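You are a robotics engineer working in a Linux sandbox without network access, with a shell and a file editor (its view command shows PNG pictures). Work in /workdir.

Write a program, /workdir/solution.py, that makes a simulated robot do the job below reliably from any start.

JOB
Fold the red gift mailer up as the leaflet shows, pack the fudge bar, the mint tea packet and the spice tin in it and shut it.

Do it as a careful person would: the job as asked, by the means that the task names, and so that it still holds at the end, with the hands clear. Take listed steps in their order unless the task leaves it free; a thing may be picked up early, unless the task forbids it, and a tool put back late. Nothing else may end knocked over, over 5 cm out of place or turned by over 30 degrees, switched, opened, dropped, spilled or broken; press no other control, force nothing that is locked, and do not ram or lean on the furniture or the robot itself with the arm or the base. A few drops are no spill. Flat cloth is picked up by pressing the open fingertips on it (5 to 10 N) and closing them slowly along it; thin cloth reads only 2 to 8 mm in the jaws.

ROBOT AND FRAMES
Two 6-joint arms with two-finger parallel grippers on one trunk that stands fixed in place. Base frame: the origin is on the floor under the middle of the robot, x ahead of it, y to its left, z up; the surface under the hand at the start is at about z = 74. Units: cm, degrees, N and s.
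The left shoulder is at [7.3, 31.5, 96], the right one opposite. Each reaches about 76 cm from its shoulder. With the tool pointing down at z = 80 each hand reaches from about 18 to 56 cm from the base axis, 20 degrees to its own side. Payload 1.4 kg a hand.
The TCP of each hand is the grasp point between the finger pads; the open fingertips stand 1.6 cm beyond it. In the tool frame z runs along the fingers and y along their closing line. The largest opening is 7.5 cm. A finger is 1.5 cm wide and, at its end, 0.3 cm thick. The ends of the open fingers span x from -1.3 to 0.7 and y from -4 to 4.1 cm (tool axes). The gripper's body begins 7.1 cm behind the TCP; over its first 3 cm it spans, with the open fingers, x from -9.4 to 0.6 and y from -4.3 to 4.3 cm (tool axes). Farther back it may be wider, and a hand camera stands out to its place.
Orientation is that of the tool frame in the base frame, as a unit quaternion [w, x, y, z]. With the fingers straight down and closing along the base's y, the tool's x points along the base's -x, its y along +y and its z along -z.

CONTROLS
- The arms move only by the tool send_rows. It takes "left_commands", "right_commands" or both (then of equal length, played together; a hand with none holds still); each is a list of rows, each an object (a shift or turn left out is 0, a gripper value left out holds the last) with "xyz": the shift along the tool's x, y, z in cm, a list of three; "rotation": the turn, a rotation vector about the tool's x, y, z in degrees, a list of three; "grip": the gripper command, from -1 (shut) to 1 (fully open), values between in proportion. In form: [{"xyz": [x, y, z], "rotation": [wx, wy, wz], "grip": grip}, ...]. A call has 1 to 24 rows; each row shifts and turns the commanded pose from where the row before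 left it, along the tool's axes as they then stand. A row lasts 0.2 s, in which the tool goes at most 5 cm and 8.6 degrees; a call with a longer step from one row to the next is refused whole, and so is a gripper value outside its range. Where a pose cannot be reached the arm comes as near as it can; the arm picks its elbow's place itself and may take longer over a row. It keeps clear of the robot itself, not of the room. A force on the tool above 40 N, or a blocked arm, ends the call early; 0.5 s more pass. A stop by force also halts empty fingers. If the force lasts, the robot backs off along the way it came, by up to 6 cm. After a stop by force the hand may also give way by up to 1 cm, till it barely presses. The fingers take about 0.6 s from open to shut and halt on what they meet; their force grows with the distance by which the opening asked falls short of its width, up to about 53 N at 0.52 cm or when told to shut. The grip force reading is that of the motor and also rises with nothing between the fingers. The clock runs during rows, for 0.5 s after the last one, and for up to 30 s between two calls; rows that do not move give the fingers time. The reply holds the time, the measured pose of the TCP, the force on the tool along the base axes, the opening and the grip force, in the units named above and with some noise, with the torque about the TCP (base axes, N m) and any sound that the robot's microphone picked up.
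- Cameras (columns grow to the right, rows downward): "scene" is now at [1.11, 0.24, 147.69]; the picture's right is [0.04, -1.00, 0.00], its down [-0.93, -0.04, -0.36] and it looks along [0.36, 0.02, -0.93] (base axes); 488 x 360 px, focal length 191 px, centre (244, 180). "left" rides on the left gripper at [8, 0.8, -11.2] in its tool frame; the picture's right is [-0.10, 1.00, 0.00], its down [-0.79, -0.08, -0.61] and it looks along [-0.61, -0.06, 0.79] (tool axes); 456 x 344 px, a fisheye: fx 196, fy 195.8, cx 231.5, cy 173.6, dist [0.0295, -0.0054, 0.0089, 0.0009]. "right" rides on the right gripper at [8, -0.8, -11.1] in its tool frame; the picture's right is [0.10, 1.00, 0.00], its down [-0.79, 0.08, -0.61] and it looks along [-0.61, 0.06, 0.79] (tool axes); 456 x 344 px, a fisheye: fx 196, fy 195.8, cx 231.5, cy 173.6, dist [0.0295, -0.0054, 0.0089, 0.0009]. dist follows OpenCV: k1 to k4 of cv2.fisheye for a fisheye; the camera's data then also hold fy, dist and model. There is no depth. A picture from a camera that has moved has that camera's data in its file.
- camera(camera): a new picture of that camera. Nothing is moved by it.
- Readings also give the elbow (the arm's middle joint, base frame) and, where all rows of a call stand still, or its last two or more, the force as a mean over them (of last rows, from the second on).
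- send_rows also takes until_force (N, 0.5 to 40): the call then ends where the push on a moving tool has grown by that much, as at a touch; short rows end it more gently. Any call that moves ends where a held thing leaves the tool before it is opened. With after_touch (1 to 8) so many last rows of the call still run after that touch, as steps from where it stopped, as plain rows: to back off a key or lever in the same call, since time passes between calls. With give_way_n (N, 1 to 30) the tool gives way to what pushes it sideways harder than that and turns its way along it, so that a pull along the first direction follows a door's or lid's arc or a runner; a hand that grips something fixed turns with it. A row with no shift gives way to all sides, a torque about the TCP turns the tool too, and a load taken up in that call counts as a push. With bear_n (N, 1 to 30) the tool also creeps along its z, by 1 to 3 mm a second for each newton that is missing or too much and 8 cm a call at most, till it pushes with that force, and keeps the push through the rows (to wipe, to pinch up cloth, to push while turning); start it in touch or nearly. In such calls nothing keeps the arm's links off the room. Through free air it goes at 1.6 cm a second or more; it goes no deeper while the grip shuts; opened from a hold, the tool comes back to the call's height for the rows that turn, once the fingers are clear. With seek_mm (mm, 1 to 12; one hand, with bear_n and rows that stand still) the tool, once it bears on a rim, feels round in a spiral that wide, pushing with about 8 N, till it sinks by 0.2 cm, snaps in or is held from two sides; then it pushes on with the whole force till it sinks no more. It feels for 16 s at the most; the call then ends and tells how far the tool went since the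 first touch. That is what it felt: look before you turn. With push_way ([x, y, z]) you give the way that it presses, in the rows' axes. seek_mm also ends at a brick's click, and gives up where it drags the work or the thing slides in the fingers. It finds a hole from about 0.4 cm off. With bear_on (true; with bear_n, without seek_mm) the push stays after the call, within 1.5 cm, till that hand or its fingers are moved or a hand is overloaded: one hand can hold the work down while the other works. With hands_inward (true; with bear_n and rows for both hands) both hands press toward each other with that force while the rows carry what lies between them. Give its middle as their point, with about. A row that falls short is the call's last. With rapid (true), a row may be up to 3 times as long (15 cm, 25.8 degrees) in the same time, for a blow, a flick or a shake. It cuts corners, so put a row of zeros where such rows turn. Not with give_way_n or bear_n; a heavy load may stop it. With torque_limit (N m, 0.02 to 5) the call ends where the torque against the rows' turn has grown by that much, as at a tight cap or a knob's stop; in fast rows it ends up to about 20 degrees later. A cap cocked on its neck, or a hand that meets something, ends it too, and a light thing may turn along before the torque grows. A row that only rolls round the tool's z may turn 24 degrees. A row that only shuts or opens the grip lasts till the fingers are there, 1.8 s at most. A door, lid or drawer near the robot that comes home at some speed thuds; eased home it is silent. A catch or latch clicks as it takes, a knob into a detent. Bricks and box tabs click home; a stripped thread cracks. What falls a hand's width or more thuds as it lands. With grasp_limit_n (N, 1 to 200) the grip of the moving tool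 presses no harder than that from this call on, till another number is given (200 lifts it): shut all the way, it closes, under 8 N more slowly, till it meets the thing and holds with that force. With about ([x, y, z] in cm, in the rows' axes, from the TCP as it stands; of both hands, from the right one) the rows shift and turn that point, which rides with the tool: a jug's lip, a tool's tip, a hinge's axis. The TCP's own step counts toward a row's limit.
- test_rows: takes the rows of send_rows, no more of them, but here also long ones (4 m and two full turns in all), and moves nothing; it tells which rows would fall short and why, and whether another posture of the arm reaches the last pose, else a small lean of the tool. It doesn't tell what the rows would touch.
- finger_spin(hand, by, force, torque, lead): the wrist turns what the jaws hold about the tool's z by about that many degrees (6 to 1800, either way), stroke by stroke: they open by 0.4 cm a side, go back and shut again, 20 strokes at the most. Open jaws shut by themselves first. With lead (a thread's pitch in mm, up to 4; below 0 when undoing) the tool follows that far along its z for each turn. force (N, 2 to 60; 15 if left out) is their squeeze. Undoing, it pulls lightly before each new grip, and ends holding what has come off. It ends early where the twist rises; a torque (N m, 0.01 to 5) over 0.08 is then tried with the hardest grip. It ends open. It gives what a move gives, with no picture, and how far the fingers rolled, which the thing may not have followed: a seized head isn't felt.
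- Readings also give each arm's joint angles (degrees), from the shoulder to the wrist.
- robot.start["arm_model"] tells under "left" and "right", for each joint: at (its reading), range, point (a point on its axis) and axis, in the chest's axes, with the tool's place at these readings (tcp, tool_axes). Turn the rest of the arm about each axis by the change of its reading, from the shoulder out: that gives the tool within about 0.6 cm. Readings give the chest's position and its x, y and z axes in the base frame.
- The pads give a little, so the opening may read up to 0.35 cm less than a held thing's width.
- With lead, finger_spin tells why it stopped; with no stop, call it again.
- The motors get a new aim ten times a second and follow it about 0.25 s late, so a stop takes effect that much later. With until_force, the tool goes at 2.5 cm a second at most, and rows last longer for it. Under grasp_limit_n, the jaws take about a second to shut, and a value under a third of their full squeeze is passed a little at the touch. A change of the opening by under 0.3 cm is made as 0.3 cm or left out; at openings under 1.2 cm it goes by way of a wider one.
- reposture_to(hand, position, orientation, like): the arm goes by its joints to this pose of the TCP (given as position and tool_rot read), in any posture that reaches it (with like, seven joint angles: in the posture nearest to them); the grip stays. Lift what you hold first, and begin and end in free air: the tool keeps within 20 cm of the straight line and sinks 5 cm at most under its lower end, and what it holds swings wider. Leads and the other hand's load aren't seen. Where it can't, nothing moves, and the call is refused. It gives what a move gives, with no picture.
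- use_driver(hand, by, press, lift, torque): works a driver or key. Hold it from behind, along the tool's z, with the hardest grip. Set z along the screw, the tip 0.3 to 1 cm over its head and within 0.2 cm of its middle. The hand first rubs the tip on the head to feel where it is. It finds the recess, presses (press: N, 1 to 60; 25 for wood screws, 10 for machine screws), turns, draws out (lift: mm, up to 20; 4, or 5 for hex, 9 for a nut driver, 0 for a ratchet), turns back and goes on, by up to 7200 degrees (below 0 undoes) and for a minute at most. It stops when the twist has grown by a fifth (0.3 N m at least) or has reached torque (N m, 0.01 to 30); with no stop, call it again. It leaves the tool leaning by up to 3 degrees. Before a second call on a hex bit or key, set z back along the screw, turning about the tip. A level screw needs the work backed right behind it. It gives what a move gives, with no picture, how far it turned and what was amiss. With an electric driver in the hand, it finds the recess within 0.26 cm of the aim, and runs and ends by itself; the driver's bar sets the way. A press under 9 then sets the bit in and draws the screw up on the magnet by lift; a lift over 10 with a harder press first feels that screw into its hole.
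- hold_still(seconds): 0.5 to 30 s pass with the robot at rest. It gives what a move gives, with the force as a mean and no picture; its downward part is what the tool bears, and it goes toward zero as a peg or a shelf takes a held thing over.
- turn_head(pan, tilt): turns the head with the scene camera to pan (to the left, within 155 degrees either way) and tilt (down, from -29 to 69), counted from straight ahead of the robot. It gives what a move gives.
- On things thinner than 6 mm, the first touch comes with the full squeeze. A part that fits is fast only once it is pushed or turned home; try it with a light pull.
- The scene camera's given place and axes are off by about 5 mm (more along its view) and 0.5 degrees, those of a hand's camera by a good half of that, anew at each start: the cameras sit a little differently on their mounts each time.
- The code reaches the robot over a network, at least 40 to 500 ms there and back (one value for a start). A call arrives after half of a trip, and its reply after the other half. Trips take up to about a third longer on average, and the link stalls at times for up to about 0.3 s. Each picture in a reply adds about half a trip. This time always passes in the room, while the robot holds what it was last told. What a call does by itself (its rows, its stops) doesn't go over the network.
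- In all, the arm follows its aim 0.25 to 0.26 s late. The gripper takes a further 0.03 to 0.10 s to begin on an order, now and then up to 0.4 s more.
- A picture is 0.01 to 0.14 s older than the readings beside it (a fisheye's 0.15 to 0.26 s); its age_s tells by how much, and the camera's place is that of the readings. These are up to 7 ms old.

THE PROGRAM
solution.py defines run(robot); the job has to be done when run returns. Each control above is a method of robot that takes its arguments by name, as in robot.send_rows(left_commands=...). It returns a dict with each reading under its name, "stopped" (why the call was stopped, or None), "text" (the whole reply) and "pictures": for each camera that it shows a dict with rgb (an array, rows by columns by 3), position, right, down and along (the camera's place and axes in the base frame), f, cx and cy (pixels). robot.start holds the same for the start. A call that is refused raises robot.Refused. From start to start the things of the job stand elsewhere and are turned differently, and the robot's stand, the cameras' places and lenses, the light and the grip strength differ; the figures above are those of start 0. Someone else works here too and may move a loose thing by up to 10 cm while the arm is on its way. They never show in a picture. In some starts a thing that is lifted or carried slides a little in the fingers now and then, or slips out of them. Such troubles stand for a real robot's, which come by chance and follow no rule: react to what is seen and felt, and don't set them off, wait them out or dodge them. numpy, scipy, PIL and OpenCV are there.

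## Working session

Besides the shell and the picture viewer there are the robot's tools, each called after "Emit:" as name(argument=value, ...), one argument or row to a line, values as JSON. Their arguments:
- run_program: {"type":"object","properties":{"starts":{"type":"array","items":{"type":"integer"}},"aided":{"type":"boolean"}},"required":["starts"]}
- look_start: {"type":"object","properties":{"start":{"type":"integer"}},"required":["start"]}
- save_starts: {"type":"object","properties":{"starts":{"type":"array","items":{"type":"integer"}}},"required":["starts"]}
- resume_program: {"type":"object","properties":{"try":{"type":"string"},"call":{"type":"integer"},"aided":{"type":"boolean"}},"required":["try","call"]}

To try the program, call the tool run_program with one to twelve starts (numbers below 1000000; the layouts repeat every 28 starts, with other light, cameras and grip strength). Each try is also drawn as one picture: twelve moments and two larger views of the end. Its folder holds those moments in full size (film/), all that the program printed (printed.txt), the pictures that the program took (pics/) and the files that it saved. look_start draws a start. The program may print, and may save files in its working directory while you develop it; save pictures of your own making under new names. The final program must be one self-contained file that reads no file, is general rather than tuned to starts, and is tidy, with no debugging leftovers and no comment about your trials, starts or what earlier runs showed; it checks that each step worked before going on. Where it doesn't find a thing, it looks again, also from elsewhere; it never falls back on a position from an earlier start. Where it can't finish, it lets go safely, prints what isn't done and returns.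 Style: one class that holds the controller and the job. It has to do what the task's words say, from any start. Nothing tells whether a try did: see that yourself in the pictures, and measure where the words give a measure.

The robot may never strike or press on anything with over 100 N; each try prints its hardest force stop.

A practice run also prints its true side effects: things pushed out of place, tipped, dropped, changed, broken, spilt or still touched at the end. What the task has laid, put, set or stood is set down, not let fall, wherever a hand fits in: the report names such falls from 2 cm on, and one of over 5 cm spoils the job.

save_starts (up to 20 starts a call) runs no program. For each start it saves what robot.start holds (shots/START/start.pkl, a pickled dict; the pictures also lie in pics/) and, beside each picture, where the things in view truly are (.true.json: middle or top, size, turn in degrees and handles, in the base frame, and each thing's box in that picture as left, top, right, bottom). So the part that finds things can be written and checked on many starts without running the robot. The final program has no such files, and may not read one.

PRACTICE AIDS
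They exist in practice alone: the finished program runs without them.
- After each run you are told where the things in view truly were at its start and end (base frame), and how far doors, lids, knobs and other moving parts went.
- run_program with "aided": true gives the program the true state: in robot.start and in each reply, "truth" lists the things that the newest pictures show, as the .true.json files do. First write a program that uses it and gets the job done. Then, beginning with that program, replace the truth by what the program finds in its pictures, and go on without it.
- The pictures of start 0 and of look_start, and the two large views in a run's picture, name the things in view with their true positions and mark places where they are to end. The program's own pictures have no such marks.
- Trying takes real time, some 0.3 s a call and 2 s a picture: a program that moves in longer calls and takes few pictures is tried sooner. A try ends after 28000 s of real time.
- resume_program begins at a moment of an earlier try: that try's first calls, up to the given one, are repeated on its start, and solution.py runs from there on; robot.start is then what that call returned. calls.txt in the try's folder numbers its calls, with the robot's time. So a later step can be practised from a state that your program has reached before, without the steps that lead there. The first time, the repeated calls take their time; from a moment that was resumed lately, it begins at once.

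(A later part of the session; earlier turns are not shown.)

```bash
cd /workdir; ls; cat solution.py; cat dev/dbg.py; cat res.sh last.sh dev/build.sh
```

```text
dev
geo.py
last.sh
pics
res.sh
runs
shots
solution.py
src
start0
v
import sys; sys.path.insert(0,'/workdir/dev')
from exp import *
def job(j):
    h='right'; rot=aim(-90,50); A=lambda:np.degrees(j.true_state()[CREASE['front']]).round(1)
    def at(a,s): return dict(at=bent('front',(6.5,-12.2,s),front=a)[0],pace=.7)
    j.travel(h,dict(at=(18,-13,9),rot=rot),grip=-1); j.work(h,at(45,-.8))
    for a,t in ((75,0),(88,0),(88,8),(88,30)):
        j.work(h,dict(at(a,-.7),push=(0,1.5,0))); m=A()
        if t: j.wait(t)
        m2=A(); j.work(h,at(50,-.8)); r=A(); j.wait(5); print(a,t,m,m2,'rest',r,A())
    j.work(h,dict(at=(6.5,-12,10)),dict(at=(6.5,-3,10)),at(95,1))
    r=A()
    for d,t in ((4,0),(8,0),(8,8),(16,0),(16,8)):
        j.work(h,at(r-d,1.7)); m=A()
        if t: j.wait(t)
        m2=A(); j.work(h,at(95,1)); print(-d,t,m,m2,'rest',A())
def run(robot): main(robot,job)
import sys,os,pickle,glob,time,copy,traceback,importlib
import sol
from sol import *
from PIL import Image
np.set_printoptions(precision=2,suppress=True,linewidth=200)
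TN={'front wall':'front','back wall':'back','lid':'lid','tuck flap':'flap'}
for h in HANDS: TN.update({f'{h} front ear':f'{h} front ear',f'{h} back ear':f'{h} back ear',f'{h} lid wing':f'{h} wing',f'{h} outer wall':f'{h} outer',f'{h} wall top':f'{h} top',f'{h} inner wall':f'{h} inner'})
SHORT={n:''.join(w[0] for w in n.split()) if ' ' in n else n for n in NAMES}
STATIC=('robot','panel_map','edge_points','edge_normals','edge_panels','moved_by')
def overlay(j,view,x=None,scale=2):
    x=j.x if x is None else x
    im=cv2.resize(view['rgb'],None,fx=scale,fy=scale,interpolation=cv2.INTER_CUBIC)
    pts,pan,px,n,sil=j.visible_edges(view,x,*j.unfold(x)[:2])
    for p,s in zip(px,sil): cv2.circle(im,tuple(int(v) for v in (p+.5)*scale),1,(0,255,0) if s else (0,255,255),-1)
    cs,_=cv2.findContours(cv2.resize(view['clear'],None,fx=scale,fy=scale),cv2.RETR_LIST,cv2.CHAIN_APPROX_SIMPLE); cv2.drawContours(im,cs,-1,(60,60,255),1)
    return im
class Spy:
    def __init__(s,robot): s.r=robot; s.start=robot.start; s.Refused=robot.Refused; s.n=0; s.job=None; s.truth={}; s.marks=[]; s.see(robot.start)
    def see(s,r):
        for t in r.get('truth') or []:
            n=t['name'].replace('red gift mailer','').strip() or 'box'; s.truth[TN.get(n,n)]=dict(t,n=s.n)
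    def __getattr__(s,k):
        f=getattr(s.r,k)
        def g(**kw):
            r=f(**kw); s.n+=1; s.see(r); s.last=r
            for key in r:
                if not key.startswith(('left_','right_','chest','head','text','truth','time','stopped','pictures','taken')) and 'allow a turn' not in key and 'stops so far' not in key: print('NOTE',s.n,key,str(r[key])[:200])
            if r.get('stopped'): print('STOP',s.n,r['stopped'])
            return r
        return g
class Dev(MailerJob):
    def __init__(s,robot):
        spy=Spy(robot)
        if robot.start.get('time',1)>0.01 or 'arm_model' not in robot.start:
            src=pickle.load(open('/workdir/dev/resume.pkl','rb')); s.pinned={}; s.__dict__.update(src['state']); spy.n=src['n']; spy.truth=src['truth']; spy.see(robot.start); s.robot=spy; s.build_model()
            if 'left_position' in robot.start: assert np.abs(np.array(robot.start['right_position'])-s.reading['right_position']).max()<.2,'wrong resume state'
        else: MailerJob.__init__(s,spy)
    def mark(s,name):
        st={k:v for k,v in s.__dict__.items() if k not in STATIC}; st['reading']={k:v for k,v in s.reading.items() if k!='pictures'}
        pickle.dump(dict(state=st,n=s.robot.n,truth=s.robot.truth),open(f'm_{name}.pkl','wb')); print(f'== {name} call {s.robot.n} t={s.reading["time"]}')
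    def shoot(s,c):
        v=MailerJob.shoot(s,c); n=f'p{s.robot.n:03d}_{c}'; Image.fromarray(v['rgb']).save(n+'.png')
        pickle.dump(dict(view={k:w for k,w in v.items() if k not in('light','red','redness','clear')},x=s.x.copy(),cov=s.cov.copy(),truth=copy.deepcopy(s.robot.truth),n=s.robot.n),open(n+'.pkl','wb')); return v
    def play(s,routes,**kw):
        MailerJob.play(s,routes,**kw)
        for h,rows in routes.items():
            q=s.read_joints(h); c=s.solve(h,*s.commanded[h],q)[0]
            with open('track.pkl','ab') as f: pickle.dump(dict(h=h,n=s.robot.n,goal=s.goal[h],true=s.joints(h),q=q,cmd=c,way=s.last_way[h],F=s.force[h],qs=np.array([r[0] for r in rows]),z=s.point(h)[2]),f)
    def log(s,tag='',hand=None,offset=TIP): s.show(tag,hand,np.asarray(offset)*[1,SIDE[hand] if hand else 1,1])
    def peek(s,*cams):
        for c in cams: s.shoot(c)
    def sync(s):
        x=s.true_state(); s.x[6:22]=x[6:22]; s.x[3:5]=x[3:5]*(np.hypot(*x[3:5])>.03); s.x[2]=x[2]*(np.hypot(*x[3:5])>.03)
        if not hasattr(s,'bias'): s.bias=s.x[[0,1,5]]-x[[0,1,5]]; s.bias[2]=(s.bias[2]+np.pi)%(2*np.pi)-np.pi
        s.x[[0,1,5]]=x[[0,1,5]]+s.bias
    def look(s,*a,**k): s.peek('scene'); s.sync(); s.log('look')
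    def true_state(s):
        from scipy.optimize import least_squares
        T={k:t for k,t in s.robot.truth.items() if t['n']==s.robot.n}; T['box']=s.robot.truth['box']; x=getattr(s,'tx',s.x).copy(); t=T['box']; x[:2]=t['centre'][:2]; x[5]=np.radians(t['yaw']); x[2:5]=0
        for k in CREASE:
            if k in T and 'now' in T[k]: x[CREASE[k]]=np.radians(T[k]['now'])
        def res(d):
            y=x.copy(); y[:22]+=d; R,S,_=s.unfold(y); o=[d[:6]*[1,1,.1,1,1,10],[d[CREASE[k]]*(100 if k in T else .05) for k in CREASE]]
            for i,n in enumerate(NAMES):
                k='box' if i==0 else n
                if k in T:
                    P=np.array(PANELS[n][3]); o.append(R[i]@np.r_[(P.min(0)+P.max(0))/2,.15]+S[i]-T[k]['centre'])
            return np.concatenate(o)
        x[:22]+=least_squares(res,np.zeros(22),loss='soft_l1',f_scale=.2,max_nfev=15).x; s.tx=x; kids={k:[n for i,n in enumerate(NAMES) if s.moved_by[i,NAMES.index(k)]] for k in CREASE}
        s.stale={k for k in CREASE if not any(n in T for n in kids[k])}; return x
    def show(s,tag='',hand=None,offset=TIP):
        T=s.robot.truth; t=T.get('box'); f=lambda v:','.join('%.1f'%a for a in v); o,B=s.frame(); out=f'{s.robot.n} {tag}'
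        if hand:
            p,R=s.chain(hand,s.goal[hand])[:2]; out+=f" d {f((p+R@offset-o)@B)} at {f((s.point(hand,offset)-o)@B)} F {','.join('%.0f'%a for a in np.array(s.reading[hand+'_wrist_force'])@B)}"
        if t: x=np.degrees(s.true_state()); out+=f" | {f(t['centre'])} {t['yaw']:.0f} t{t['tilt']} "+' '.join(f"{SHORT[k]}={x[CREASE[k]]:.0f}{'?' if k in s.stale else ''}" for k in CREASE if abs(x[CREASE[k]])>1.5)
        print(out)
def main(robot,f,cls=Dev):
    so=sys.stdout; sys.stdout=open('out.txt','w',buffering=1); j=None
    try: j=cls(robot); f(j)
    except Exception: print(traceback.format_exc(limit=-4).replace("    ","").replace("^","").replace("~","")[-420:])
    finally:
        if j: j.mark('end')
        sys.stdout=so
def offline(start=0):
    class R: pass
    r=R(); r.start=pickle.load(open(f'/workdir/shots/{start}/start.pkl','rb')); return MailerJob(r)
def loadview(j,f):
    d=pickle.load(open(f,'rb')); j.x=d['x']; j.cov=d['cov']; return j.develop(d['view']),d
#!/bin/bash
# usage: res.sh run mark : choose the state for resume_program
cp /workdir/runs/$1/m_$2.pkl /workdir/dev/resume.pkl; python3 -c "
import pickle; print('$1 call',pickle.load(open('/workdir/dev/resume.pkl','rb'))['n'])"
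#!/bin/bash
# usage: last.sh [cols scale [glob]] : prints out.txt of all runs of the newest call
n=$(ls /workdir/runs | tail -1 | cut -c1-3)
for d in /workdir/runs/${n}_*; do cd $d; echo "# $(basename $d)"; cut -c1-${W:-220} out.txt | tail -${T:-70}; grep -A30 Traceback printed.txt; done
[ -n "$1" ] && python3 /workdir/dev/mont.py $1 $2 ${3:-p[0-9]*.png}
#!/bin/bash
cat /workdir/src/[0-9]*.py > /workdir/dev/sol.py
```

```bash
cd /workdir; cat src/00_head.py src/10_arm.py
```

```text
"""Folds the red gift mailer, packs the three treats in it and shuts it.

Lengths are in cm, forces in N and angles in degrees (joints in radians). The mailer's frame has its
origin under the middle of the base, x to the right and y toward the lid. Moves are written for the
right hand and mirrored for the left one.
"""
import cv2
import numpy as np
from scipy.ndimage import gaussian_filter1d, map_coordinates
from scipy.spatial.transform import Rotation

HANDS = ('left', 'right')
SIDE = {'left': -1, 'right': 1}
OTHER = {'left': 'right', 'right': 'left'}
TABLE = 74.0
CARD = 0.3
UP = np.array([0., 0., 1.])

# The six moving joints: servo stiffness (N cm / rad), friction band, sag, backlash and give under load.
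JOINTS = [0, 1, 3, 4, 5, 6]
STIFFNESS = np.array([8000, 8000, 8000, 1050, 1050, 1050.])
FRICTION = np.radians([0.32, 0.46, 0.36, 0.45, 0.62, 0.5])
LOAD_FRICTION = 0.13
SAG = np.radians([0, -0.1, -0.25, 0.1, 0, 0])
BACKLASH = np.radians([0.16, 0.06, 0.03, 0.04, 0.08, 0.05])
GIVE = np.radians([0.05, 0.04, 0.08, 0.5, 0.5, 0.5]) / 100
TIP = np.array([-0.05, 0, 1.6])
NOSE = np.array([0.4, 0, 1.5])
NEAR_PAD = np.array([0.2, 3.75, 1.55])
FAR_PAD = np.array([0.6, -3.75, 1.55])

# Panels: name -> (parent, a point of the crease, its axis, outline on the flat blank).
def _mirrored(points):
    return [(-x, y) for x, y in reversed(points)]


def _whole(half):
    return half + _mirrored(half)


PANELS = {
    'base': (None, None, None, _whole([(9.33, -5.65), (9.33, 5.65)])),
    'front': ('base', (0, -5.65), (-1, 0), _whole([(.4, -12.03), (.87, -12.45), (1, -12.95), (9, -12.95), (9, -5.65)])),
    'back': ('base', (0, 5.65), (1, 0), _whole([(9, 5.65), (9, 12.95)])),
    'lid': ('back', (0, 12.95), (1, 0), _whole([(8.19, 12.95), (8.19, 23.91)])),
    'flap': ('lid', (0, 23.91), (1, 0), _whole([(7.48, 23.91), (7.48, 28.4), (7.27, 29.3), (6.8, 29.95), (6.15, 30.42),
                                               (5.3, 30.58)])),
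}
_EAR = [(9, 5.85), (13.7, 5.85), (14.05, 6.2), (14.05, 11.08), (11.6, 12.52), (9, 12.7)]
for _hand, _s in SIDE.items():
    for _name, _parent, _x, _outline in (
            ('front ear', 'front', 9, [(x, -y) for x, y in reversed(_EAR)]),
            ('back ear', 'back', 9, _EAR),
            ('wing', 'lid', 8.19, [(8.19, 13.15), (10, 13.63), (11.75, 14.88), (13.3, 16.55), (14.34, 17.95),
                                   (14.34, 21.18), (8.19, 23.38)]),
            ('outer', 'base', 9.33, [(9.33, -5.76), (16.63, -5.76), (16.63, 5.76), (9.33, 5.76)]),
            ('top', _hand + ' outer', 16.63, [(16.63, -5.35), (17.31, -5.33), (17.31, 5.33), (16.63, 5.35)]),
            ('inner', _hand + ' top', 17.31, [(17.31, -5.33), (24.2, -5.05), (24.2, 5.05), (17.31, 5.33)])):
        PANELS[f'{_hand} {_name}'] = (_parent, (_s * _x, 0), (0, -_s), _outline if _s > 0 else _mirrored(_outline))
NAMES = list(PANELS)

# Edges of an open finger that its own camera sees against the table (tool frame, the finger at +y).
FINGER_EDGES = [[(0.7, 4.01, 1.2), (0.7, 4.4, -1.0)], [(0.7, 4.76, -2.0), (0.7, 5.89, -4.7)],
                [(-0.2, 3.75, 1.56), (-0.7, 3.75, 1.31)], [(-1.37, 3.75, 0.6), (-3.17, 3.75, -2.2)]]

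# Layout of the estimate: mailer pose, crease angles, and the errors of the arms and the cameras.
POSE = slice(0, 6)
CREASE = {name: 5 + i for i, name in enumerate(NAMES) if i}
OFFSET = {'left': slice(22, 28), 'right': slice(28, 34)}
MOUNT = {'left': slice(34, 40), 'right': slice(40, 46), 'scene': slice(46, 52)}
LENS = {'left': 52, 'right': 53, 'scene': 54}
SIZE = 55


class Trouble(Exception):
    """A step can't go on as planned."""


def unit(v):
    v = np.asarray(v, float)
    return v / (np.linalg.norm(v, axis=-1, keepdims=True) + 1e-12)


def cross(a, b):
    return np.stack([a[..., 1] * b[..., 2] - a[..., 2] * b[..., 1], a[..., 2] * b[..., 0] - a[..., 0] * b[..., 2],
                     a[..., 0] * b[..., 1] - a[..., 1] * b[..., 0]], -1)


def turn(v):
    """Rotation matrix of a rotation vector in radians."""
    return cv2.Rodrigues(np.asarray(v, float))[0]


def turn_of(matrix):
    return Rotation.from_matrix(matrix).as_rotvec()


def about(axis, degrees):
    return turn(np.radians(degrees) * np.asarray(axis, float))


def heading(degrees):
    return np.array([np.cos(np.radians(degrees)), np.sin(np.radians(degrees)), 0.])


def aim(camera, out=0., back=0.):
    """Fingers down with the camera toward an azimuth, then the wrist leaned toward +x (out) and +y (back)."""
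    x = heading(camera)
    return about((-1, 0, 0), back) @ about((0, 1, 0), out) @ np.column_stack([x, cross(-UP, x), -UP])


def bent(panel, point, **angles):
    """Place and axes of a point of the flat blank's right half, with creases folded by some degrees."""
    name = panel if panel in PANELS else 'right ' + panel.replace('_', ' ')
    point, axes = np.asarray(point, float), np.eye(3)
    while name != 'base':
        parent, pivot, axis, _ = PANELS[name]
        rot = about([*axis, 0], angles.get(name.replace('right ', '').replace(' ', '_'), 0))
        pivot = np.array([*pivot, CARD / 2])
        point, axes, name = pivot + rot @ (point - pivot), rot @ axes, parent
    return point, axes


def sample(image, pixels):
    return map_coordinates(image, [pixels[..., 1], pixels[..., 0]], order=1, mode='nearest')


class MailerJob:
    def __init__(self, robot):
        self.robot = robot
        self.reading = robot.start
        chest = np.array(robot.start['chest position'], float)
        self.arms = {}
        for hand in HANDS:
            model = robot.start['arm_model'][hand]
            self.arms[hand] = dict(
                at=np.radians(model['at'])[JOINTS], limits=np.radians(model['range'])[JOINTS],
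                points=np.array(model['point'])[JOINTS] + chest, axes=unit(np.array(model['axis'])[JOINTS]),
                tcp=np.array(model['tcp']) + chest, tool=Rotation.from_matrix(np.array(model['tool_axes']).T).as_matrix())
        self.x = np.zeros(SIZE)
        spread = np.zeros(SIZE)
        spread[:22] = 1e-3
        for hand in HANDS:
            spread[OFFSET[hand]] = np.radians([.6, .5, .5, 2, 2, 2])
            spread[MOUNT[hand]] = [.3] * 3 + [.007] * 3
        spread[MOUNT['scene']] = [.6] * 3 + [.01] * 3
        spread[list(LENS.values())] = .005
        self.cov = np.diag(spread ** 2)
        self.drift = {hand: np.zeros(6) for hand in HANDS}
        self.last_way = {hand: np.zeros(6) for hand in HANDS}
        self.commanded, self.goal, self.force, self.pinned = {}, {}, {}, {}
        for hand in HANDS:
            self.settle(hand)
        self.build_model()

    # ---------------------------------------------------------------- arms

    def chain(self, hand, q):
        """Tool position and axes, and the joints' points and axes, at joint angles q."""
        arm = self.arms[hand]
        rot, shift, points, axes = np.eye(3), np.zeros(3), np.empty((6, 3)), np.empty((6, 3))
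        for i in range(6):
            points[i], axes[i] = rot @ arm['points'][i] + shift, rot @ arm['axes'][i]
            rot = rot @ turn(arm['axes'][i] * (q[i] - arm['at'][i]))
            shift = points[i] - rot @ arm['points'][i]
        return rot @ arm['tcp'] + shift, rot @ arm['tool'], points, axes

    def solve(self, hand, position, rot, q):
        """Joint angles near q for a tool pose, and how far they miss it."""
        limits = self.arms[hand]['limits']
        for _ in range(40):
            p, r, points, axes = self.chain(hand, q)
            miss = np.r_[position - p, 20 * turn_of(rot @ r.T)]
            if np.abs(miss).max() < 3e-3:
                break
            jac = np.hstack([cross(axes, p - points), 20 * axes])
            step = np.linalg.solve(jac @ jac.T + .5 * np.eye(6), jac @ miss)
            q = np.clip(q + step * min(1, .4 / np.abs(step).max()), limits[:, 0] + .01, limits[:, 1] - .01)
        return q, np.abs(miss).max()

    def read_pose(self, hand):
        w, x, y, z = self.reading[hand + '_tool_rot']
        return np.array(self.reading[hand + '_position'], float), Rotation.from_quat([x, y, z, w]).as_matrix()

    def read_joints(self, hand):
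        return self.solve(hand, *self.read_pose(hand), np.radians(self.reading[hand + '_joint angles'])[JOINTS])[0]

    def weight(self, hand, q):
        """The torque of the arm's own weight on its joints."""
        p, rot, points, axes = self.chain(hand, q)
        masses = [(points[1:3].mean(0), 14, 1), (points[2:4].mean(0), 10, 2), (points[3:5].mean(0), 4, 3),
                  (p + rot @ [-3, 0, -12], 10, 5)]
        return sum((np.arange(6) <= last) * cross(axes, at - points)[:, 2] * -weight for at, weight, last in masses)

    def bend(self, hand, q):
        """What backlash and the arm's own weight add to the joint angles that the motors read."""
        return GIVE * (self.weight(hand, q) - [0, 780, 440, 37, 0, 0]) - BACKLASH * self.last_way[hand]

    def joint_error(self, hand, q):
        return self.x[OFFSET[hand]] + self.drift[hand] + self.bend(hand, q)

    def joints(self, hand):
        q = self.read_joints(hand)
        return q + self.joint_error(hand, q)

    def point(self, hand, offset=TIP):
        """Where a point of the tool truly is."""
        p, rot = self.chain(hand, self.joints(hand))[:2]
        return p + rot @ offset

    def settle(self, hand):
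        """Takes the place where the hand is as the start of its next move."""
        self.commanded[hand] = self.read_pose(hand)
        self.goal[hand] = self.joints(hand)
        self.force[hand] = np.zeros(3)

    def route(self, hand, stops, offset=TIP, pace=2.5, grip=None):
        """Rows (joints, grip, force, offset) that lead a tool point straight through stops in the base frame.

        A stop may give: at (the point's place), rot, grip, push (force on the surroundings), pace (cm a row), rows.
        """
        q, force, rows = self.goal[hand], self.force[hand], []
        p, rot = self.chain(hand, q)[:2]
        p = p + rot @ offset
        for stop in stops:
            p1, rot1 = np.asarray(stop.get('at', p), float), stop.get('rot', rot)
            force1, swing = np.asarray(stop.get('push', (0, 0, 0)), float), turn_of(rot.T @ rot1)
            length = max(np.linalg.norm(p1 - p) / stop.get('pace', pace), np.degrees(np.linalg.norm(swing)) / 5)
            count = max(stop.get('rows', 1), int(np.ceil(length + np.linalg.norm(force1 - force) / 5 - .05)))
            for t in np.arange(1, count + 1) / count:
                r = rot @ turn(swing * t)
                q, miss = self.solve(hand, p + (p1 - p) * t - r @ offset, r, q)
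                if miss > .5:
                    raise Trouble(f'the {hand} hand cannot reach {np.round(p1).tolist()}')
                rows.append((q, stop.get('grip', grip), force + (force1 - force) * t, offset))
            p, rot, force = p1, rot1, force1
        return rows

    def command(self, hand, q, force, offset):
        """The pose to ask for, so that the arm stands at q and exerts a force despite its errors and softness."""
        self.last_way[hand] = np.clip(self.last_way[hand] + (q - self.goal[hand]) / np.radians(.15), -1, 1)
        self.goal[hand], self.force[hand] = q, force
        p, rot, points, axes = self.chain(hand, q)
        torque = cross(axes, p + rot @ offset - points) @ force
        friction = FRICTION + LOAD_FRICTION * np.abs(self.weight(hand, q) - torque) / STIFFNESS
        q = q - self.joint_error(hand, q) + SAG + friction * self.last_way[hand] + torque * (1 / STIFFNESS + GIVE)
        limits = self.arms[hand]['limits']
        return self.chain(hand, np.clip(q, limits[:, 0] + .01, limits[:, 1] - .01))[:2]

    def play(self, routes, **options):
        """Runs routes of one or both hands in step."""
        poses, last = {hand: [] for hand in routes}, dict(self.commanded)
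        for i in range(max(len(rows) for rows in routes.values())):
            steps, length = {}, 0
            for hand, rows in routes.items():
                q, grip, force, offset = rows[min(i, len(rows) - 1)]
                p, rot = self.command(hand, q, force, offset)
                steps[hand] = p - last[hand][0], turn_of(last[hand][1].T @ rot), grip
                length = max(length, np.linalg.norm(steps[hand][0]) / 4.9, np.degrees(np.linalg.norm(steps[hand][1])) / 8.4)
            for hand, (shift, swing, grip) in steps.items():
                p, rot = last[hand]
                poses[hand] += [(p + shift * t, rot @ turn(swing * t), grip) for t in np.linspace(0, 1, int(length) + 2)[1:]]
                last[hand] = poses[hand][-1][:2]
        self.send(poses, **options)

    def send(self, poses, **options):
        total = max(len(rows) for rows in poses.values())
        for first in range(0, total, 24):
            commands = {}
            for hand, rows in poses.items():
                commands[hand + '_commands'] = []
                for i in range(first, min(total, first + 24)):
                    p, rot, grip = rows[min(i, len(rows) - 1)]
                    p0, rot0 = self.commanded[hand]
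                    row = {'xyz': (rot0.T @ (p - p0)).tolist(), 'rotation': np.degrees(turn_of(rot0.T @ rot)).tolist()}
                    if grip is not None:
                        row['grip'] = float(grip)
                    commands[hand + '_commands'].append(row)
                    self.commanded[hand] = p, rot
            self.reading = self.robot.send_rows(**commands, **options)
            short = [key for key in self.reading if 'out of reach' in key]
            if self.reading['stopped'] or short:
                for hand in poses:
                    self.settle(hand)
                raise Trouble(self.reading['stopped'] or f'{short[0]}: {self.reading[short[0]]}')

    def move(self, hand, *stops, offset=TIP, pace=2.5, grip=None, **options):
        """Moves one hand. If the other one pins the mailer, it takes up most of the sideways push."""
        routes, other = {hand: self.route(hand, stops, offset, pace, grip)}, OTHER[hand]
        if other in self.pinned:
            press, point = self.pinned[other]
            routes[other] = [(self.goal[other], None, press - np.clip(.7 * row[2], -4, 4) * [1, 1, 0], point)
                             for row in routes[hand]]
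        self.play(routes, **options)

    def set_grip(self, hand, grip, **options):
        self.send({hand: [self.commanded[hand] + (grip,)]}, **options)

    def posture(self, hand, at, rot, offset=TIP):
        """Joint angles for a tool pose with the elbow up, or None."""
        p = np.asarray(at, float) - rot @ offset
        wrist = p + rot @ [-4.4, 0, -17] - self.arms[hand]['points'][0]
        for roll in (0, 1.3, -1.3):
            q, miss = self.solve(hand, p, rot, np.array([np.arctan2(wrist[1], wrist[0]), .5, 1.4, .9, 1.57, roll]))
            if miss < .05 and q[2] > .55:
                return q
        return None

    def swing(self, hand, goals, grip=None):
        """Rows that take the arm by its joints through postures, in free air."""
        q, rows = self.goal[hand], []
        for goal in goals:
            poses = [self.chain(hand, q + (goal - q) * t)[:2] for t in np.linspace(0, 1, 6)]
            length = max(max(np.linalg.norm(b[0] - a[0]) / 3.8, np.degrees(np.linalg.norm(turn_of(a[1].T @ b[1]))) / 7)
                         for a, b in zip(poses, poses[1:]))
            count = int(5 * length) + 1
            rows += [(q + (goal - q) * t, grip, np.zeros(3), TIP) for t in np.arange(1, count + 1) / count]
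            q = goal
        return rows

    def hand_hulls(self, width):
        """Corner points of the convex parts of a hand in its tool frame."""
        w = width / 2
        finger = np.array([(.8, 0, 1.6), (-.9, 0, 1.6), (.8, .35, 1.6), (-.9, .35, 1.6), (1, .9, -1.3), (-3.4, .9, -1.3),
                           (1.2, 2.4, -5), (1.2, 2.4, -7.2), (1.2, 0, -7.2), (-9.4, 0, -7.2), (-9.4, 2.4, -7.2)]) + [0, w, 0]
        blocks = [((-9.4, 1.2), (-4.3, 4.3), (-10.1, -6.4)), ((-7.6, -1.2), (-3.2, 3.2), (-22, -10)),
                  ((-1.2, 10.3), (-2.4, 2.4), (-15, -10.5))]
        return [finger, finger * [1, -1, 1]] + [np.array([(x, y, z) for x in xs for y in ys for z in zs], float)
                                                for xs, ys, zs in blocks]
```

```bash
cd /workdir; cat src/30_start.py src/40_fold.py
```

```text
    # ---------------------------------------------------------------- moves in the mailer's frame

    def ground(self):
        """The mailer's frame as it would lie flat on the table."""
        return np.array([*self.x[:2], TABLE]), turn(self.x[5] * UP)

    def placed(self, hand, stop, frame=None):
        """A stop written for the right hand in the mailer's frame, as one for this hand in the base frame."""
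        origin, axes = frame or self.ground()
        axes, stop = axes * [SIDE[hand], 1, 1], dict(stop)
        if 'at' in stop:
            stop['at'] = origin + axes @ np.asarray(stop['at'], float)
        if 'rot' in stop:
            stop['rot'] = axes @ stop['rot'] * [1, SIDE[hand], 1]
        if 'push' in stop:
            stop['push'] = axes @ np.asarray(stop['push'], float)
        return stop

    def work(self, hand, *stops, offset=TIP, pace=2.5, grip=None, **options):
        offset = np.asarray(offset) * [1, SIDE[hand], 1]
        self.move(hand, *[self.placed(hand, stop) for stop in stops], offset=offset, pace=pace, grip=grip, **options)

    def local(self, hand, offset=TIP):
        """Where a tool point is in the mailer's frame, mirrored for the left hand."""
        origin, axes = self.ground()
        return (self.point(hand, np.asarray(offset) * [1, SIDE[hand], 1]) - origin) @ axes * [SIDE[hand], 1, 1]

    def travel(self, hand, *stops, offset=TIP, grip=None, frame=None):
        """Takes a hand by its joints through stops in the mailer's frame."""
        goals = []
        for stop in stops:
            stop = self.placed(hand, stop, frame)
            goals.append(self.posture(hand, stop['at'], stop['rot'], np.asarray(offset) * [1, SIDE[hand], 1]))
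            if goals[-1] is None:
                raise Trouble(f"the {hand} hand cannot reach {np.round(stop['at']).tolist()}")
        self.play({hand: self.swing(hand, goals, grip)})

    def square(self, x=0., y=0.):
        """The frame of a mailer that lies at (x, y) with its lid away from the robot."""
        return np.array([x, y, TABLE]), about(UP, -90)

    def park(self, *hands):
        routes = {}
        for hand in hands:
            stop = self.placed(hand, dict(at=(44, 29, 17), rot=aim(-90, 10, -10)), self.square())
            routes[hand] = self.swing(hand, [self.posture(hand, stop['at'], stop['rot'])], 1)
        self.play(routes)

    # ---------------------------------------------------------------- finding the blank

    def find_blank(self):
        self.park(*HANDS)
        self.reading = self.robot.turn_head(pan=0, tilt=60)
        view = self.shoot('scene')
        self.x[:2] = 42, 0
        self.x = self.search(view, range(0, 360, 4))
        self.doubt(3)
        self.accept([view], self.fit([view]))
        return view

    def calibrate(self, scene):
        """Learns the errors of the arms and the cameras from pictures of the flat blank."""
        origin, axes = self.frame()
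        middle = origin + axes @ [0, 5, 0]
        frame = self.square(np.clip(middle[0] - 4, 35, 41), np.clip(middle[1], -8, 8))
        views = [scene]
        for hand in HANDS:
            for at, rot in (((8, 6, 10), aim(0, 40, -20)), ((2, 2, 12), aim(0, 15)), ((3, 8, 10), aim(-90, 0, -15)),
                            ((9, 4, 8), aim(-60, 10, 5)), ((8, 4, 9), aim(-150, 25))):
                self.travel(hand, dict(at=at, rot=rot), frame=frame)
                self.send({hand: [self.commanded[hand] + (None,)]})
                views.append(self.shoot(hand))
            self.park(hand)
        result = self.fit(views, (14, 12, 10, 8, 6, 5, 4, 3, 3, 2, 2, 1.5, 1.5, 1.5), fingers=True)
        self.accept(views, result)
        return views, result


    # ---------------------------------------------------------------- holding and lifting panels

    def hold(self, hand, x, y, rot, grip=-1, force=21., above=8.):
        """Pins the mailer to the table with the fingertips, no harder than the soft arm can bear."""
        self.travel(hand, dict(at=(x, y, above), rot=rot), offset=NOSE, grip=grip)
        p, tool, points, axes = self.chain(hand, self.goal[hand])
        levers = cross(axes, p + tool @ NOSE - above * UP - points)
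        force = min(force, 11.3 / np.linalg.norm(levers.T @ (levers[:, 2] * (1 / STIFFNESS + GIVE))))
        self.work(hand, dict(at=(x, y, 1.2)), dict(at=(x, y, .3), pace=.5), dict(push=(0, 0, -force)), offset=NOSE)
        self.pinned[hand] = -force * UP, NOSE
        self.log(f'hold {force:.0f}', hand, NOSE)

    def unhold(self, hand, above=8.):
        self.pinned.pop(hand, None)
        x, y, _ = self.local(hand, NOSE)
        self.work(hand, dict(at=(x, y, .5)), dict(at=(x, y, above)), offset=NOSE)

    def wait(self, seconds):
        self.reading = self.robot.hold_still(seconds=seconds)

    def seat(self, hand, edge, outward, rot, offset, force):
        """Sets a fingertip on the table and presses it on a flat panel's edge, to lift that by friction."""
        start = edge + .9 * outward
        self.travel(hand, dict(at=start + [0, 0, 5], rot=rot), offset=offset, grip=1)
        self.work(hand, dict(at=start + [0, 0, .8]), dict(at=start, pace=.4), dict(push=(0, 0, -5), rows=2),
                  dict(at=edge, push=-3 * outward - 4 * UP, rows=3), dict(push=-force * outward - 6 * UP, rows=3),
                  dict(push=-force * outward, rows=2), offset=offset)
        self.log('seated', hand, offset)

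    def hook_stop(self, edge, axes, side, moment, reach, depth, tilt):
        """Where a finger goes to bear on the far edge of a panel that turns about x: on its pad, or, steeper, its tip.

        side is 1 for a panel behind its crease and -1 for one in front, reach its length and tilt the pad's lean.
        """
        along = side * axes[:, 1]
        slope = np.degrees(np.arctan2(along[2], side * along[1])) % 360
        if 85 - tilt < slope < 300:
            return dict(at=edge - depth * along, push=moment / (reach - depth) * axes[:, 2], pace=1.2)
        down, rise = np.array([0, -side * np.tan(np.radians(tilt)), -1]), np.radians(tilt + 10)
        force = moment / reach / np.sin(np.radians(slope) + rise)
        return dict(at=edge + down * np.clip(edge[2] - .1, 0, depth), pace=1,
                    push=min(force, 7) * np.array([0, -side * np.cos(rise), np.sin(rise)]))

    # ---------------------------------------------------------------- front and back walls

    def wing_stop(self, back, load=1., tip=0., moment=22.):
        """The stop that holds the back wall at an angle by the root of a wing, with the base tipped forward."""
        edge, axes = bent('lid', (9.9, 22.85, 0), back=back, lid=self.angle('lid') + 9 * load)
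        pivot, tipped = np.array([0, -5.65, 0]), about((1, 0, 0), tip)
        stop = self.hook_stop(pivot + tipped @ (edge - pivot), tipped @ axes, 1, moment * load, 17.4, 2, 5)
        return dict(stop, rot=about(UP, -np.interp(stop['at'][1], (10, 21), (0, 20))) @ aim(0, 40, 5))

    def hook_wing(self, hand):
        stop = self.wing_stop(self.angle('back'), 0)
        behind = stop['at'] + [.8, 2, 0]
        self.travel(hand, dict(at=behind + [6, -1, 3], rot=stop['rot']), offset=FAR_PAD, grip=1)
        self.work(hand, dict(at=behind, pace=1.2), stop, offset=FAR_PAD)

    def leave_wing(self, hand, stops):
        """Lets the lid back along some stops, and draws the hand off to the side."""
        stops = [dict(stop, push=(0, 0, 0), pace=2) for stop in stops]
        last = stops[-1]['at']
        self.work(hand, *stops, dict(at=last + [1, 1.5, 0]), dict(at=last + [9, 1.5, 3]), offset=FAR_PAD)

    def crease_back(self, hand, force=6.):
        """Lifts the lid by friction on a wing's edge, so that its creases keep a bend."""
        self.hold(OTHER[hand], 0, -2.5, aim(0, 35))
        self.look()
        edge, outward = np.array([10.2, 22.66, 0]), heading(70.3)
        self.seat(hand, edge, outward, about(UP, -20) @ aim(0, 40, 5), FAR_PAD, force)
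        path = [bent('lid', edge, back=angle, lid=.4 * angle) for angle in (2, 5, 9, 14, 20, 26, 32, 38)]
        self.work(hand, *[dict(at=at, push=-force * axes @ outward + axes[:, 2], pace=.7) for at, axes in path], offset=FAR_PAD)
        self.log('lifted', hand, FAR_PAD)
        self.wait(3)
        at = self.local(hand, FAR_PAD)
        self.work(hand, dict(at=at + [0, 1, 0]), dict(at=at + [4, 2, 0]), dict(at=at + [12, 0, 2]), offset=FAR_PAD)
        self.look()
        self.unhold(OTHER[hand])

    def crease_front(self, hand):
        """Pins the front wall and tips the rest of the blank up, so that the front crease keeps a bend."""
        self.hold(OTHER[hand], 0, -7.8, aim(0, 25))
        self.look()
        back = self.angle('back')
        self.hook_wing(hand)
        self.work(hand, self.wing_stop(back + 8, .5), *[self.wing_stop(back + 16, 1, tip, 16) for tip in range(0, 46, 9)],
                  offset=FAR_PAD)
        self.log('tipped', hand, FAR_PAD)
        self.wait(4)
        self.work(hand, self.wing_stop(back + 8, .5, 25, 16), offset=FAR_PAD)
        self.unhold(OTHER[hand])
        self.leave_wing(hand, [self.wing_stop(back, 0, tip) for tip in (15, 7, 0)])
        self.log('down', hand, FAR_PAD)

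    def front_stop(self, angle, moment=22.):
        edge, axes = bent('front', (4, -12.95, 0), front=angle)
        return self.hook_stop(edge, axes, -1, moment, 7.3, 1.7, 12)

    def fold_front(self, hand, target):
        """Sweeps the front wall well past upright, since it springs back."""
        self.hold(OTHER[hand], 4, 3.6, aim(0, 35, 8))
        self.look()
        start = self.angle('front')
        first = self.front_stop(start)['at']
        self.travel(hand, dict(at=first + [0, -1.8, 6], rot=aim(0, 25, -12)), offset=NEAR_PAD, grip=1)
        self.work(hand, dict(at=first + [0, -1.8, 0], pace=1), dict(at=first, pace=.6),
                  *[self.front_stop(angle) for angle in np.linspace(start + 5, target, 14)], offset=NEAR_PAD)
        self.log('over', hand, NEAR_PAD)
        self.wait(8)
        self.log('held', hand, NEAR_PAD)
        stops = [self.front_stop(angle, 0) for angle in np.linspace(target, 55, 6)]
        self.work(hand, *stops, dict(at=stops[-1]['at'] + [3, -1, 7]), dict(at=(20, -10, 14)), offset=NEAR_PAD)
        self.look()
        self.unhold(OTHER[hand], 10)

    def fold_back(self, hand, target):
        """Sweeps the back wall up by a wing. Past upright the lid would meet a hand on the base."""
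        if target < 105:
            self.hold(OTHER[hand], 4, -1.5, aim(0, 35), above=10)
        else:
            self.hold(OTHER[hand], 20.6, 0, aim(-90), grip=.2, force=26)
        self.look()
        start = self.angle('back')
        self.hook_wing(hand)
        self.work(hand, self.wing_stop(start + 6, .5), *[self.wing_stop(angle) for angle in np.linspace(start + 14, target, 10)],
                  offset=FAR_PAD)
        self.log('over', hand, FAR_PAD)
        self.wait(8 if target > 105 else 3)
        self.look()
        self.leave_wing(hand, [self.wing_stop(angle, 0) for angle in np.linspace(target, .5 * target, 6)])
        self.look()
        self.unhold(OTHER[hand], 10)

    # ---------------------------------------------------------------- ears and sides

    def take_front(self, hand, force=14.):
        """Holds the mailer by its front wall, upright and pressed on the table."""
        rot, y = aim(0, 38, -3), bent('front', (0, -11.5, 0), front=self.angle('front'))[0][1]
        self.travel(hand, dict(at=(18, y, 14), rot=rot), dict(at=(4, y, 9.5), rot=rot), grip=.2)
        self.work(hand, dict(at=(3.2, y, 4.2), pace=1.2), dict(at=(3.2, -5.9, 4.2), pace=.5))
        self.set_grip(hand, -1, grasp_limit_n=200)
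        self.work(hand, dict(push=(0, 0, -force)))
        self.pinned[hand] = -force * UP, TIP
        self.log(f"front held {self.reading[hand + '_gripper_width']}", hand)

    def leave_front(self, hand):
        self.pinned.pop(hand)
        x, y, z = self.local(hand)
        self.work(hand, dict(at=(x, y, z)))
        self.set_grip(hand, .2)
        self.work(hand, dict(at=(x + 1, y - .5, 9.5)), dict(at=(18, y, 14)))

    def ear_stop(self, wall, angle, force=1.8):
        """The finger bears low on the ear, where it hardly bends the wall back."""
        side, height = -1 if wall == 'front' else 1, np.interp(angle, (60, 130), (2.5, 1.1))
        at, axes = bent(wall + '_ear', (12.9, side * (5.65 + height), -.6), **{wall: self.angle(wall), wall + '_ear': angle})
        yaw = np.interp(angle, (60, 150), (0, -24) if wall == 'back' else (0, -6))
        return dict(at=at, rot=about(UP, yaw) @ aim(-90, 60), push=force * (axes[:, 2] - .3 * UP), pace=1)

    def fold_ear(self, hand, wall, target=150):
        """Pokes an ear round, well into the box, since it springs back."""
        start = self.angle(f'{hand} {wall} ear')
        first = self.ear_stop(wall, start - 22, 0)
        self.travel(hand, dict(first, at=first['at'] + [7, 0, 3]), grip=-1)
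        self.work(hand, dict(first, pace=1.5), *[self.ear_stop(wall, angle) for angle in np.linspace(start, target, 11)])
        self.log('over', hand)
        self.wait(6)
        self.log('held', hand)
        stops = [dict(self.ear_stop(wall, angle, 0), pace=2) for angle in np.linspace(target - 20, 75, 4)]
        self.work(hand, *stops, dict(at=stops[-1]['at'] + [9, 0, 3]))
        self.log('left', hand)

    def crease_side(self, hand, force=7.):
        """Lifts the inner wall's edge by friction, so that it keeps off the table."""
        offset = np.array([.1, -3.75, 1.6])
        self.seat(hand, np.array([24.2, -3, 0]), np.array([1, 0, 0]), aim(-90, 9), offset, force)
        path = [bent('inner', (24.2, -3, .1), top=angle / 2, inner=angle / 2) for angle in np.linspace(4, 70, 11)]
        self.work(hand, *[dict(at=at, push=1.8 * axes[:, 2] - force * axes[:, 0], pace=.6) for at, axes in path], offset=offset)
        self.log('lifted', hand, offset)
        self.wait(3)
        at = self.local(hand, offset)
        self.work(hand, dict(at=at + [.5, 0, 1]), dict(at=at + [7, 0, 2]), offset=offset)

    def roll_side(self, hand):
        """Raises an outer wall, then rolls its inner wall over between the fingers and squeezes it home."""
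        def pose(lean):
            return aim(-90, lean, -8)

        def under(outer, radius, force):
            at, axes = bent('outer', (9.33 + radius, -2.5, -.2), outer=outer)
            return dict(at=at, push=force * axes[:, 2], pace=.9)

        self.travel(hand, dict(at=(27, -2.5, 4), rot=pose(55)), grip=-1)
        self.work(hand, dict(at=(26, -2.5, .5), pace=1), dict(at=(20.5, -2.5, .5), pace=.8))
        self.log('under', hand)
        self.work(hand, *[under(outer, radius, 14 / radius) for outer, radius in ((12, 9.8), (25, 8.5), (38, 6.5), (50, 5.5), (62, 5),
                                                                                (75, 5), (88, 5))])
        self.log('up', hand)
        pad = np.array([0, -3.75, 1.6])
        self.work(hand, dict(under(88, 5, 2.8), at=(9.9, -2.5, 5), rows=4), offset=pad, grip=1)
        self.log('fork', hand, pad)
        self.work(hand, dict(rot=pose(25), push=(-2, 0, -2)), offset=pad)
        self.log('roll', hand, pad)
        self.work(hand, dict(rot=pose(0), at=(9.7, -2.5, 4), push=(0, 0, -2)), offset=pad)
        self.log('roll', hand, pad)
        for width in (5, 3, 1.8):
            self.work(hand, dict(at=(9.5 - width / 2, -2.5, 2.5), grip=width / 3.75 - 1, pace=.5))
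            self.log(f'close {width}', hand)
        self.work(hand, dict(at=(9, -2.5, 2.2)))
        self.set_grip(hand, -1, grasp_limit_n=20)
        self.log(f"shut {self.reading[hand + '_gripper_width']}", hand)
```

```bash
cd /workdir; sed -i "s/\.max()<\.2,'wrong resume state'/.max()<1.5,'wrong resume state'/" dev/dbg.py; ./res.sh 039_start12 b; cat dev/exp.py; cat runs/039_start12/out.txt | tail -22 | cut -c1-200; tail -20 runs/039_start12/calls.txt | cut -c1-150
```

```text
039_start12 call 128
from dbg import *
def trial(j,h,tag,*a,**k):
    try: return trial1(j,h,tag,*a,**k)
    except Trouble as e: print(tag,e)
def trial1(j,h,tag,e,n,rot,off,N,names,grip=1,top=1.6,lead=1.2,step=.3,press=1):
    e=np.array([*e,0.]); n=np.array([*n,0.]); off=np.array(off); T=j.robot.truth
    j.travel(h,dict(at=e+lead*n+[0,0,4],rot=rot),offset=off,grip=grip)
    j.work(h,dict(at=e+lead*n+[0,0,1]),dict(at=e+lead*n+[0,0,-.4],pace=.5),offset=off); z0=j.local(h,off)[2]
    j.work(h,dict(at=e+[0,0,z0-.15]),dict(push=-N*n+[0,0,-2]),dict(push=-N*n+[0,0,-press],rows=3),dict(push=-N*n+[0,0,-1.5]),offset=off,pace=.4); p=j.local(h,off); out=f'{tag} z0 {z0:.2f} edge {(p-e)@n:.2f} z {p[2]:.2f}:'
    for z in np.arange(step,top+.01,step):
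        j.work(h,dict(at=p+[0,0,z],push=-N*n),offset=off); q=j.local(h,off)
        out+=f' [{(q-p)@n:.1f} {q[2]-p[2]:.1f} '+'/'.join('%.0f'%T[k]['now'] for k in names)+']'
        if (q-p)@n<-1.2: break
    j.work(h,dict(at=q+[0,0,.3]),dict(at=e+2*n+[0,0,q[2]+.5]),dict(at=e+2*n+[0,0,4]),offset=off)
    print(out,'rest','/'.join('%.0f'%T[k]['now'] for k in names),T['box']['centre'],T['box']['yaw']); return sum(T[k]['now'] for k in names)
115 hold 21 d -3.5,-1.6,0.3 at -3.6,-2.4,0.2 F 2,-1,23 | 37.1,1.5,74.1 -91 t0 front=80 back=78
116 look | 37.1,1.5,74.1 -91 t0 front=80 back=78
119 over d 6.0,3.9,4.3 at 6.0,4.4,4.4 F 2,2,4 | 37.1,1.5,74.1 -91 t0 front=80 back=60 rbe=130 rw=2
121 left d 19.7,2.9,7.5 at 20.0,4.1,7.5 F -3,-5,4 | 37.1,1.5,74.1 -91 t0 front=80 back=59 rbe=76
== a call 121 t=294.4
124 over d 6.0,-3.7,4.3 at 6.0,-4.2,4.1 F 2,2,3 | 37.1,1.5,74.1 -91 t0 front=64 back=59 rfe=141 rbe=76
126 left d 19.7,-2.8,7.4 at 19.8,-1.8,7.4 F -2,-4,3 | 37.1,1.5,74.1 -91 t0 front=65 back=59 rfe=82 rbe=76
128 look | 37.1,1.5,74.1 -91 t0 front=65 back=59 rfe=82 rbe=76
== b call 128 t=312.6
== end call 128 t=312.6
109 262.5 s send_rows
110 262.8 s camera
111 266.1 s send_rows
112 266.4 s camera
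113 267.9 s send_rows
114 269.7 s send_rows
115 272.7 s send_rows
116 273.2 s camera
117 277.1 s send_rows
118 282.8 s send_rows
119 284.4 s send_rows
120 291.2 s hold_still
121 294.4 s send_rows
122 296.1 s send_rows
123 301.8 s send_rows
124 303.4 s send_rows
125 310.2 s hold_still
126 312.6 s send_rows
127 313.0 s camera
128 313.6 s camera
```

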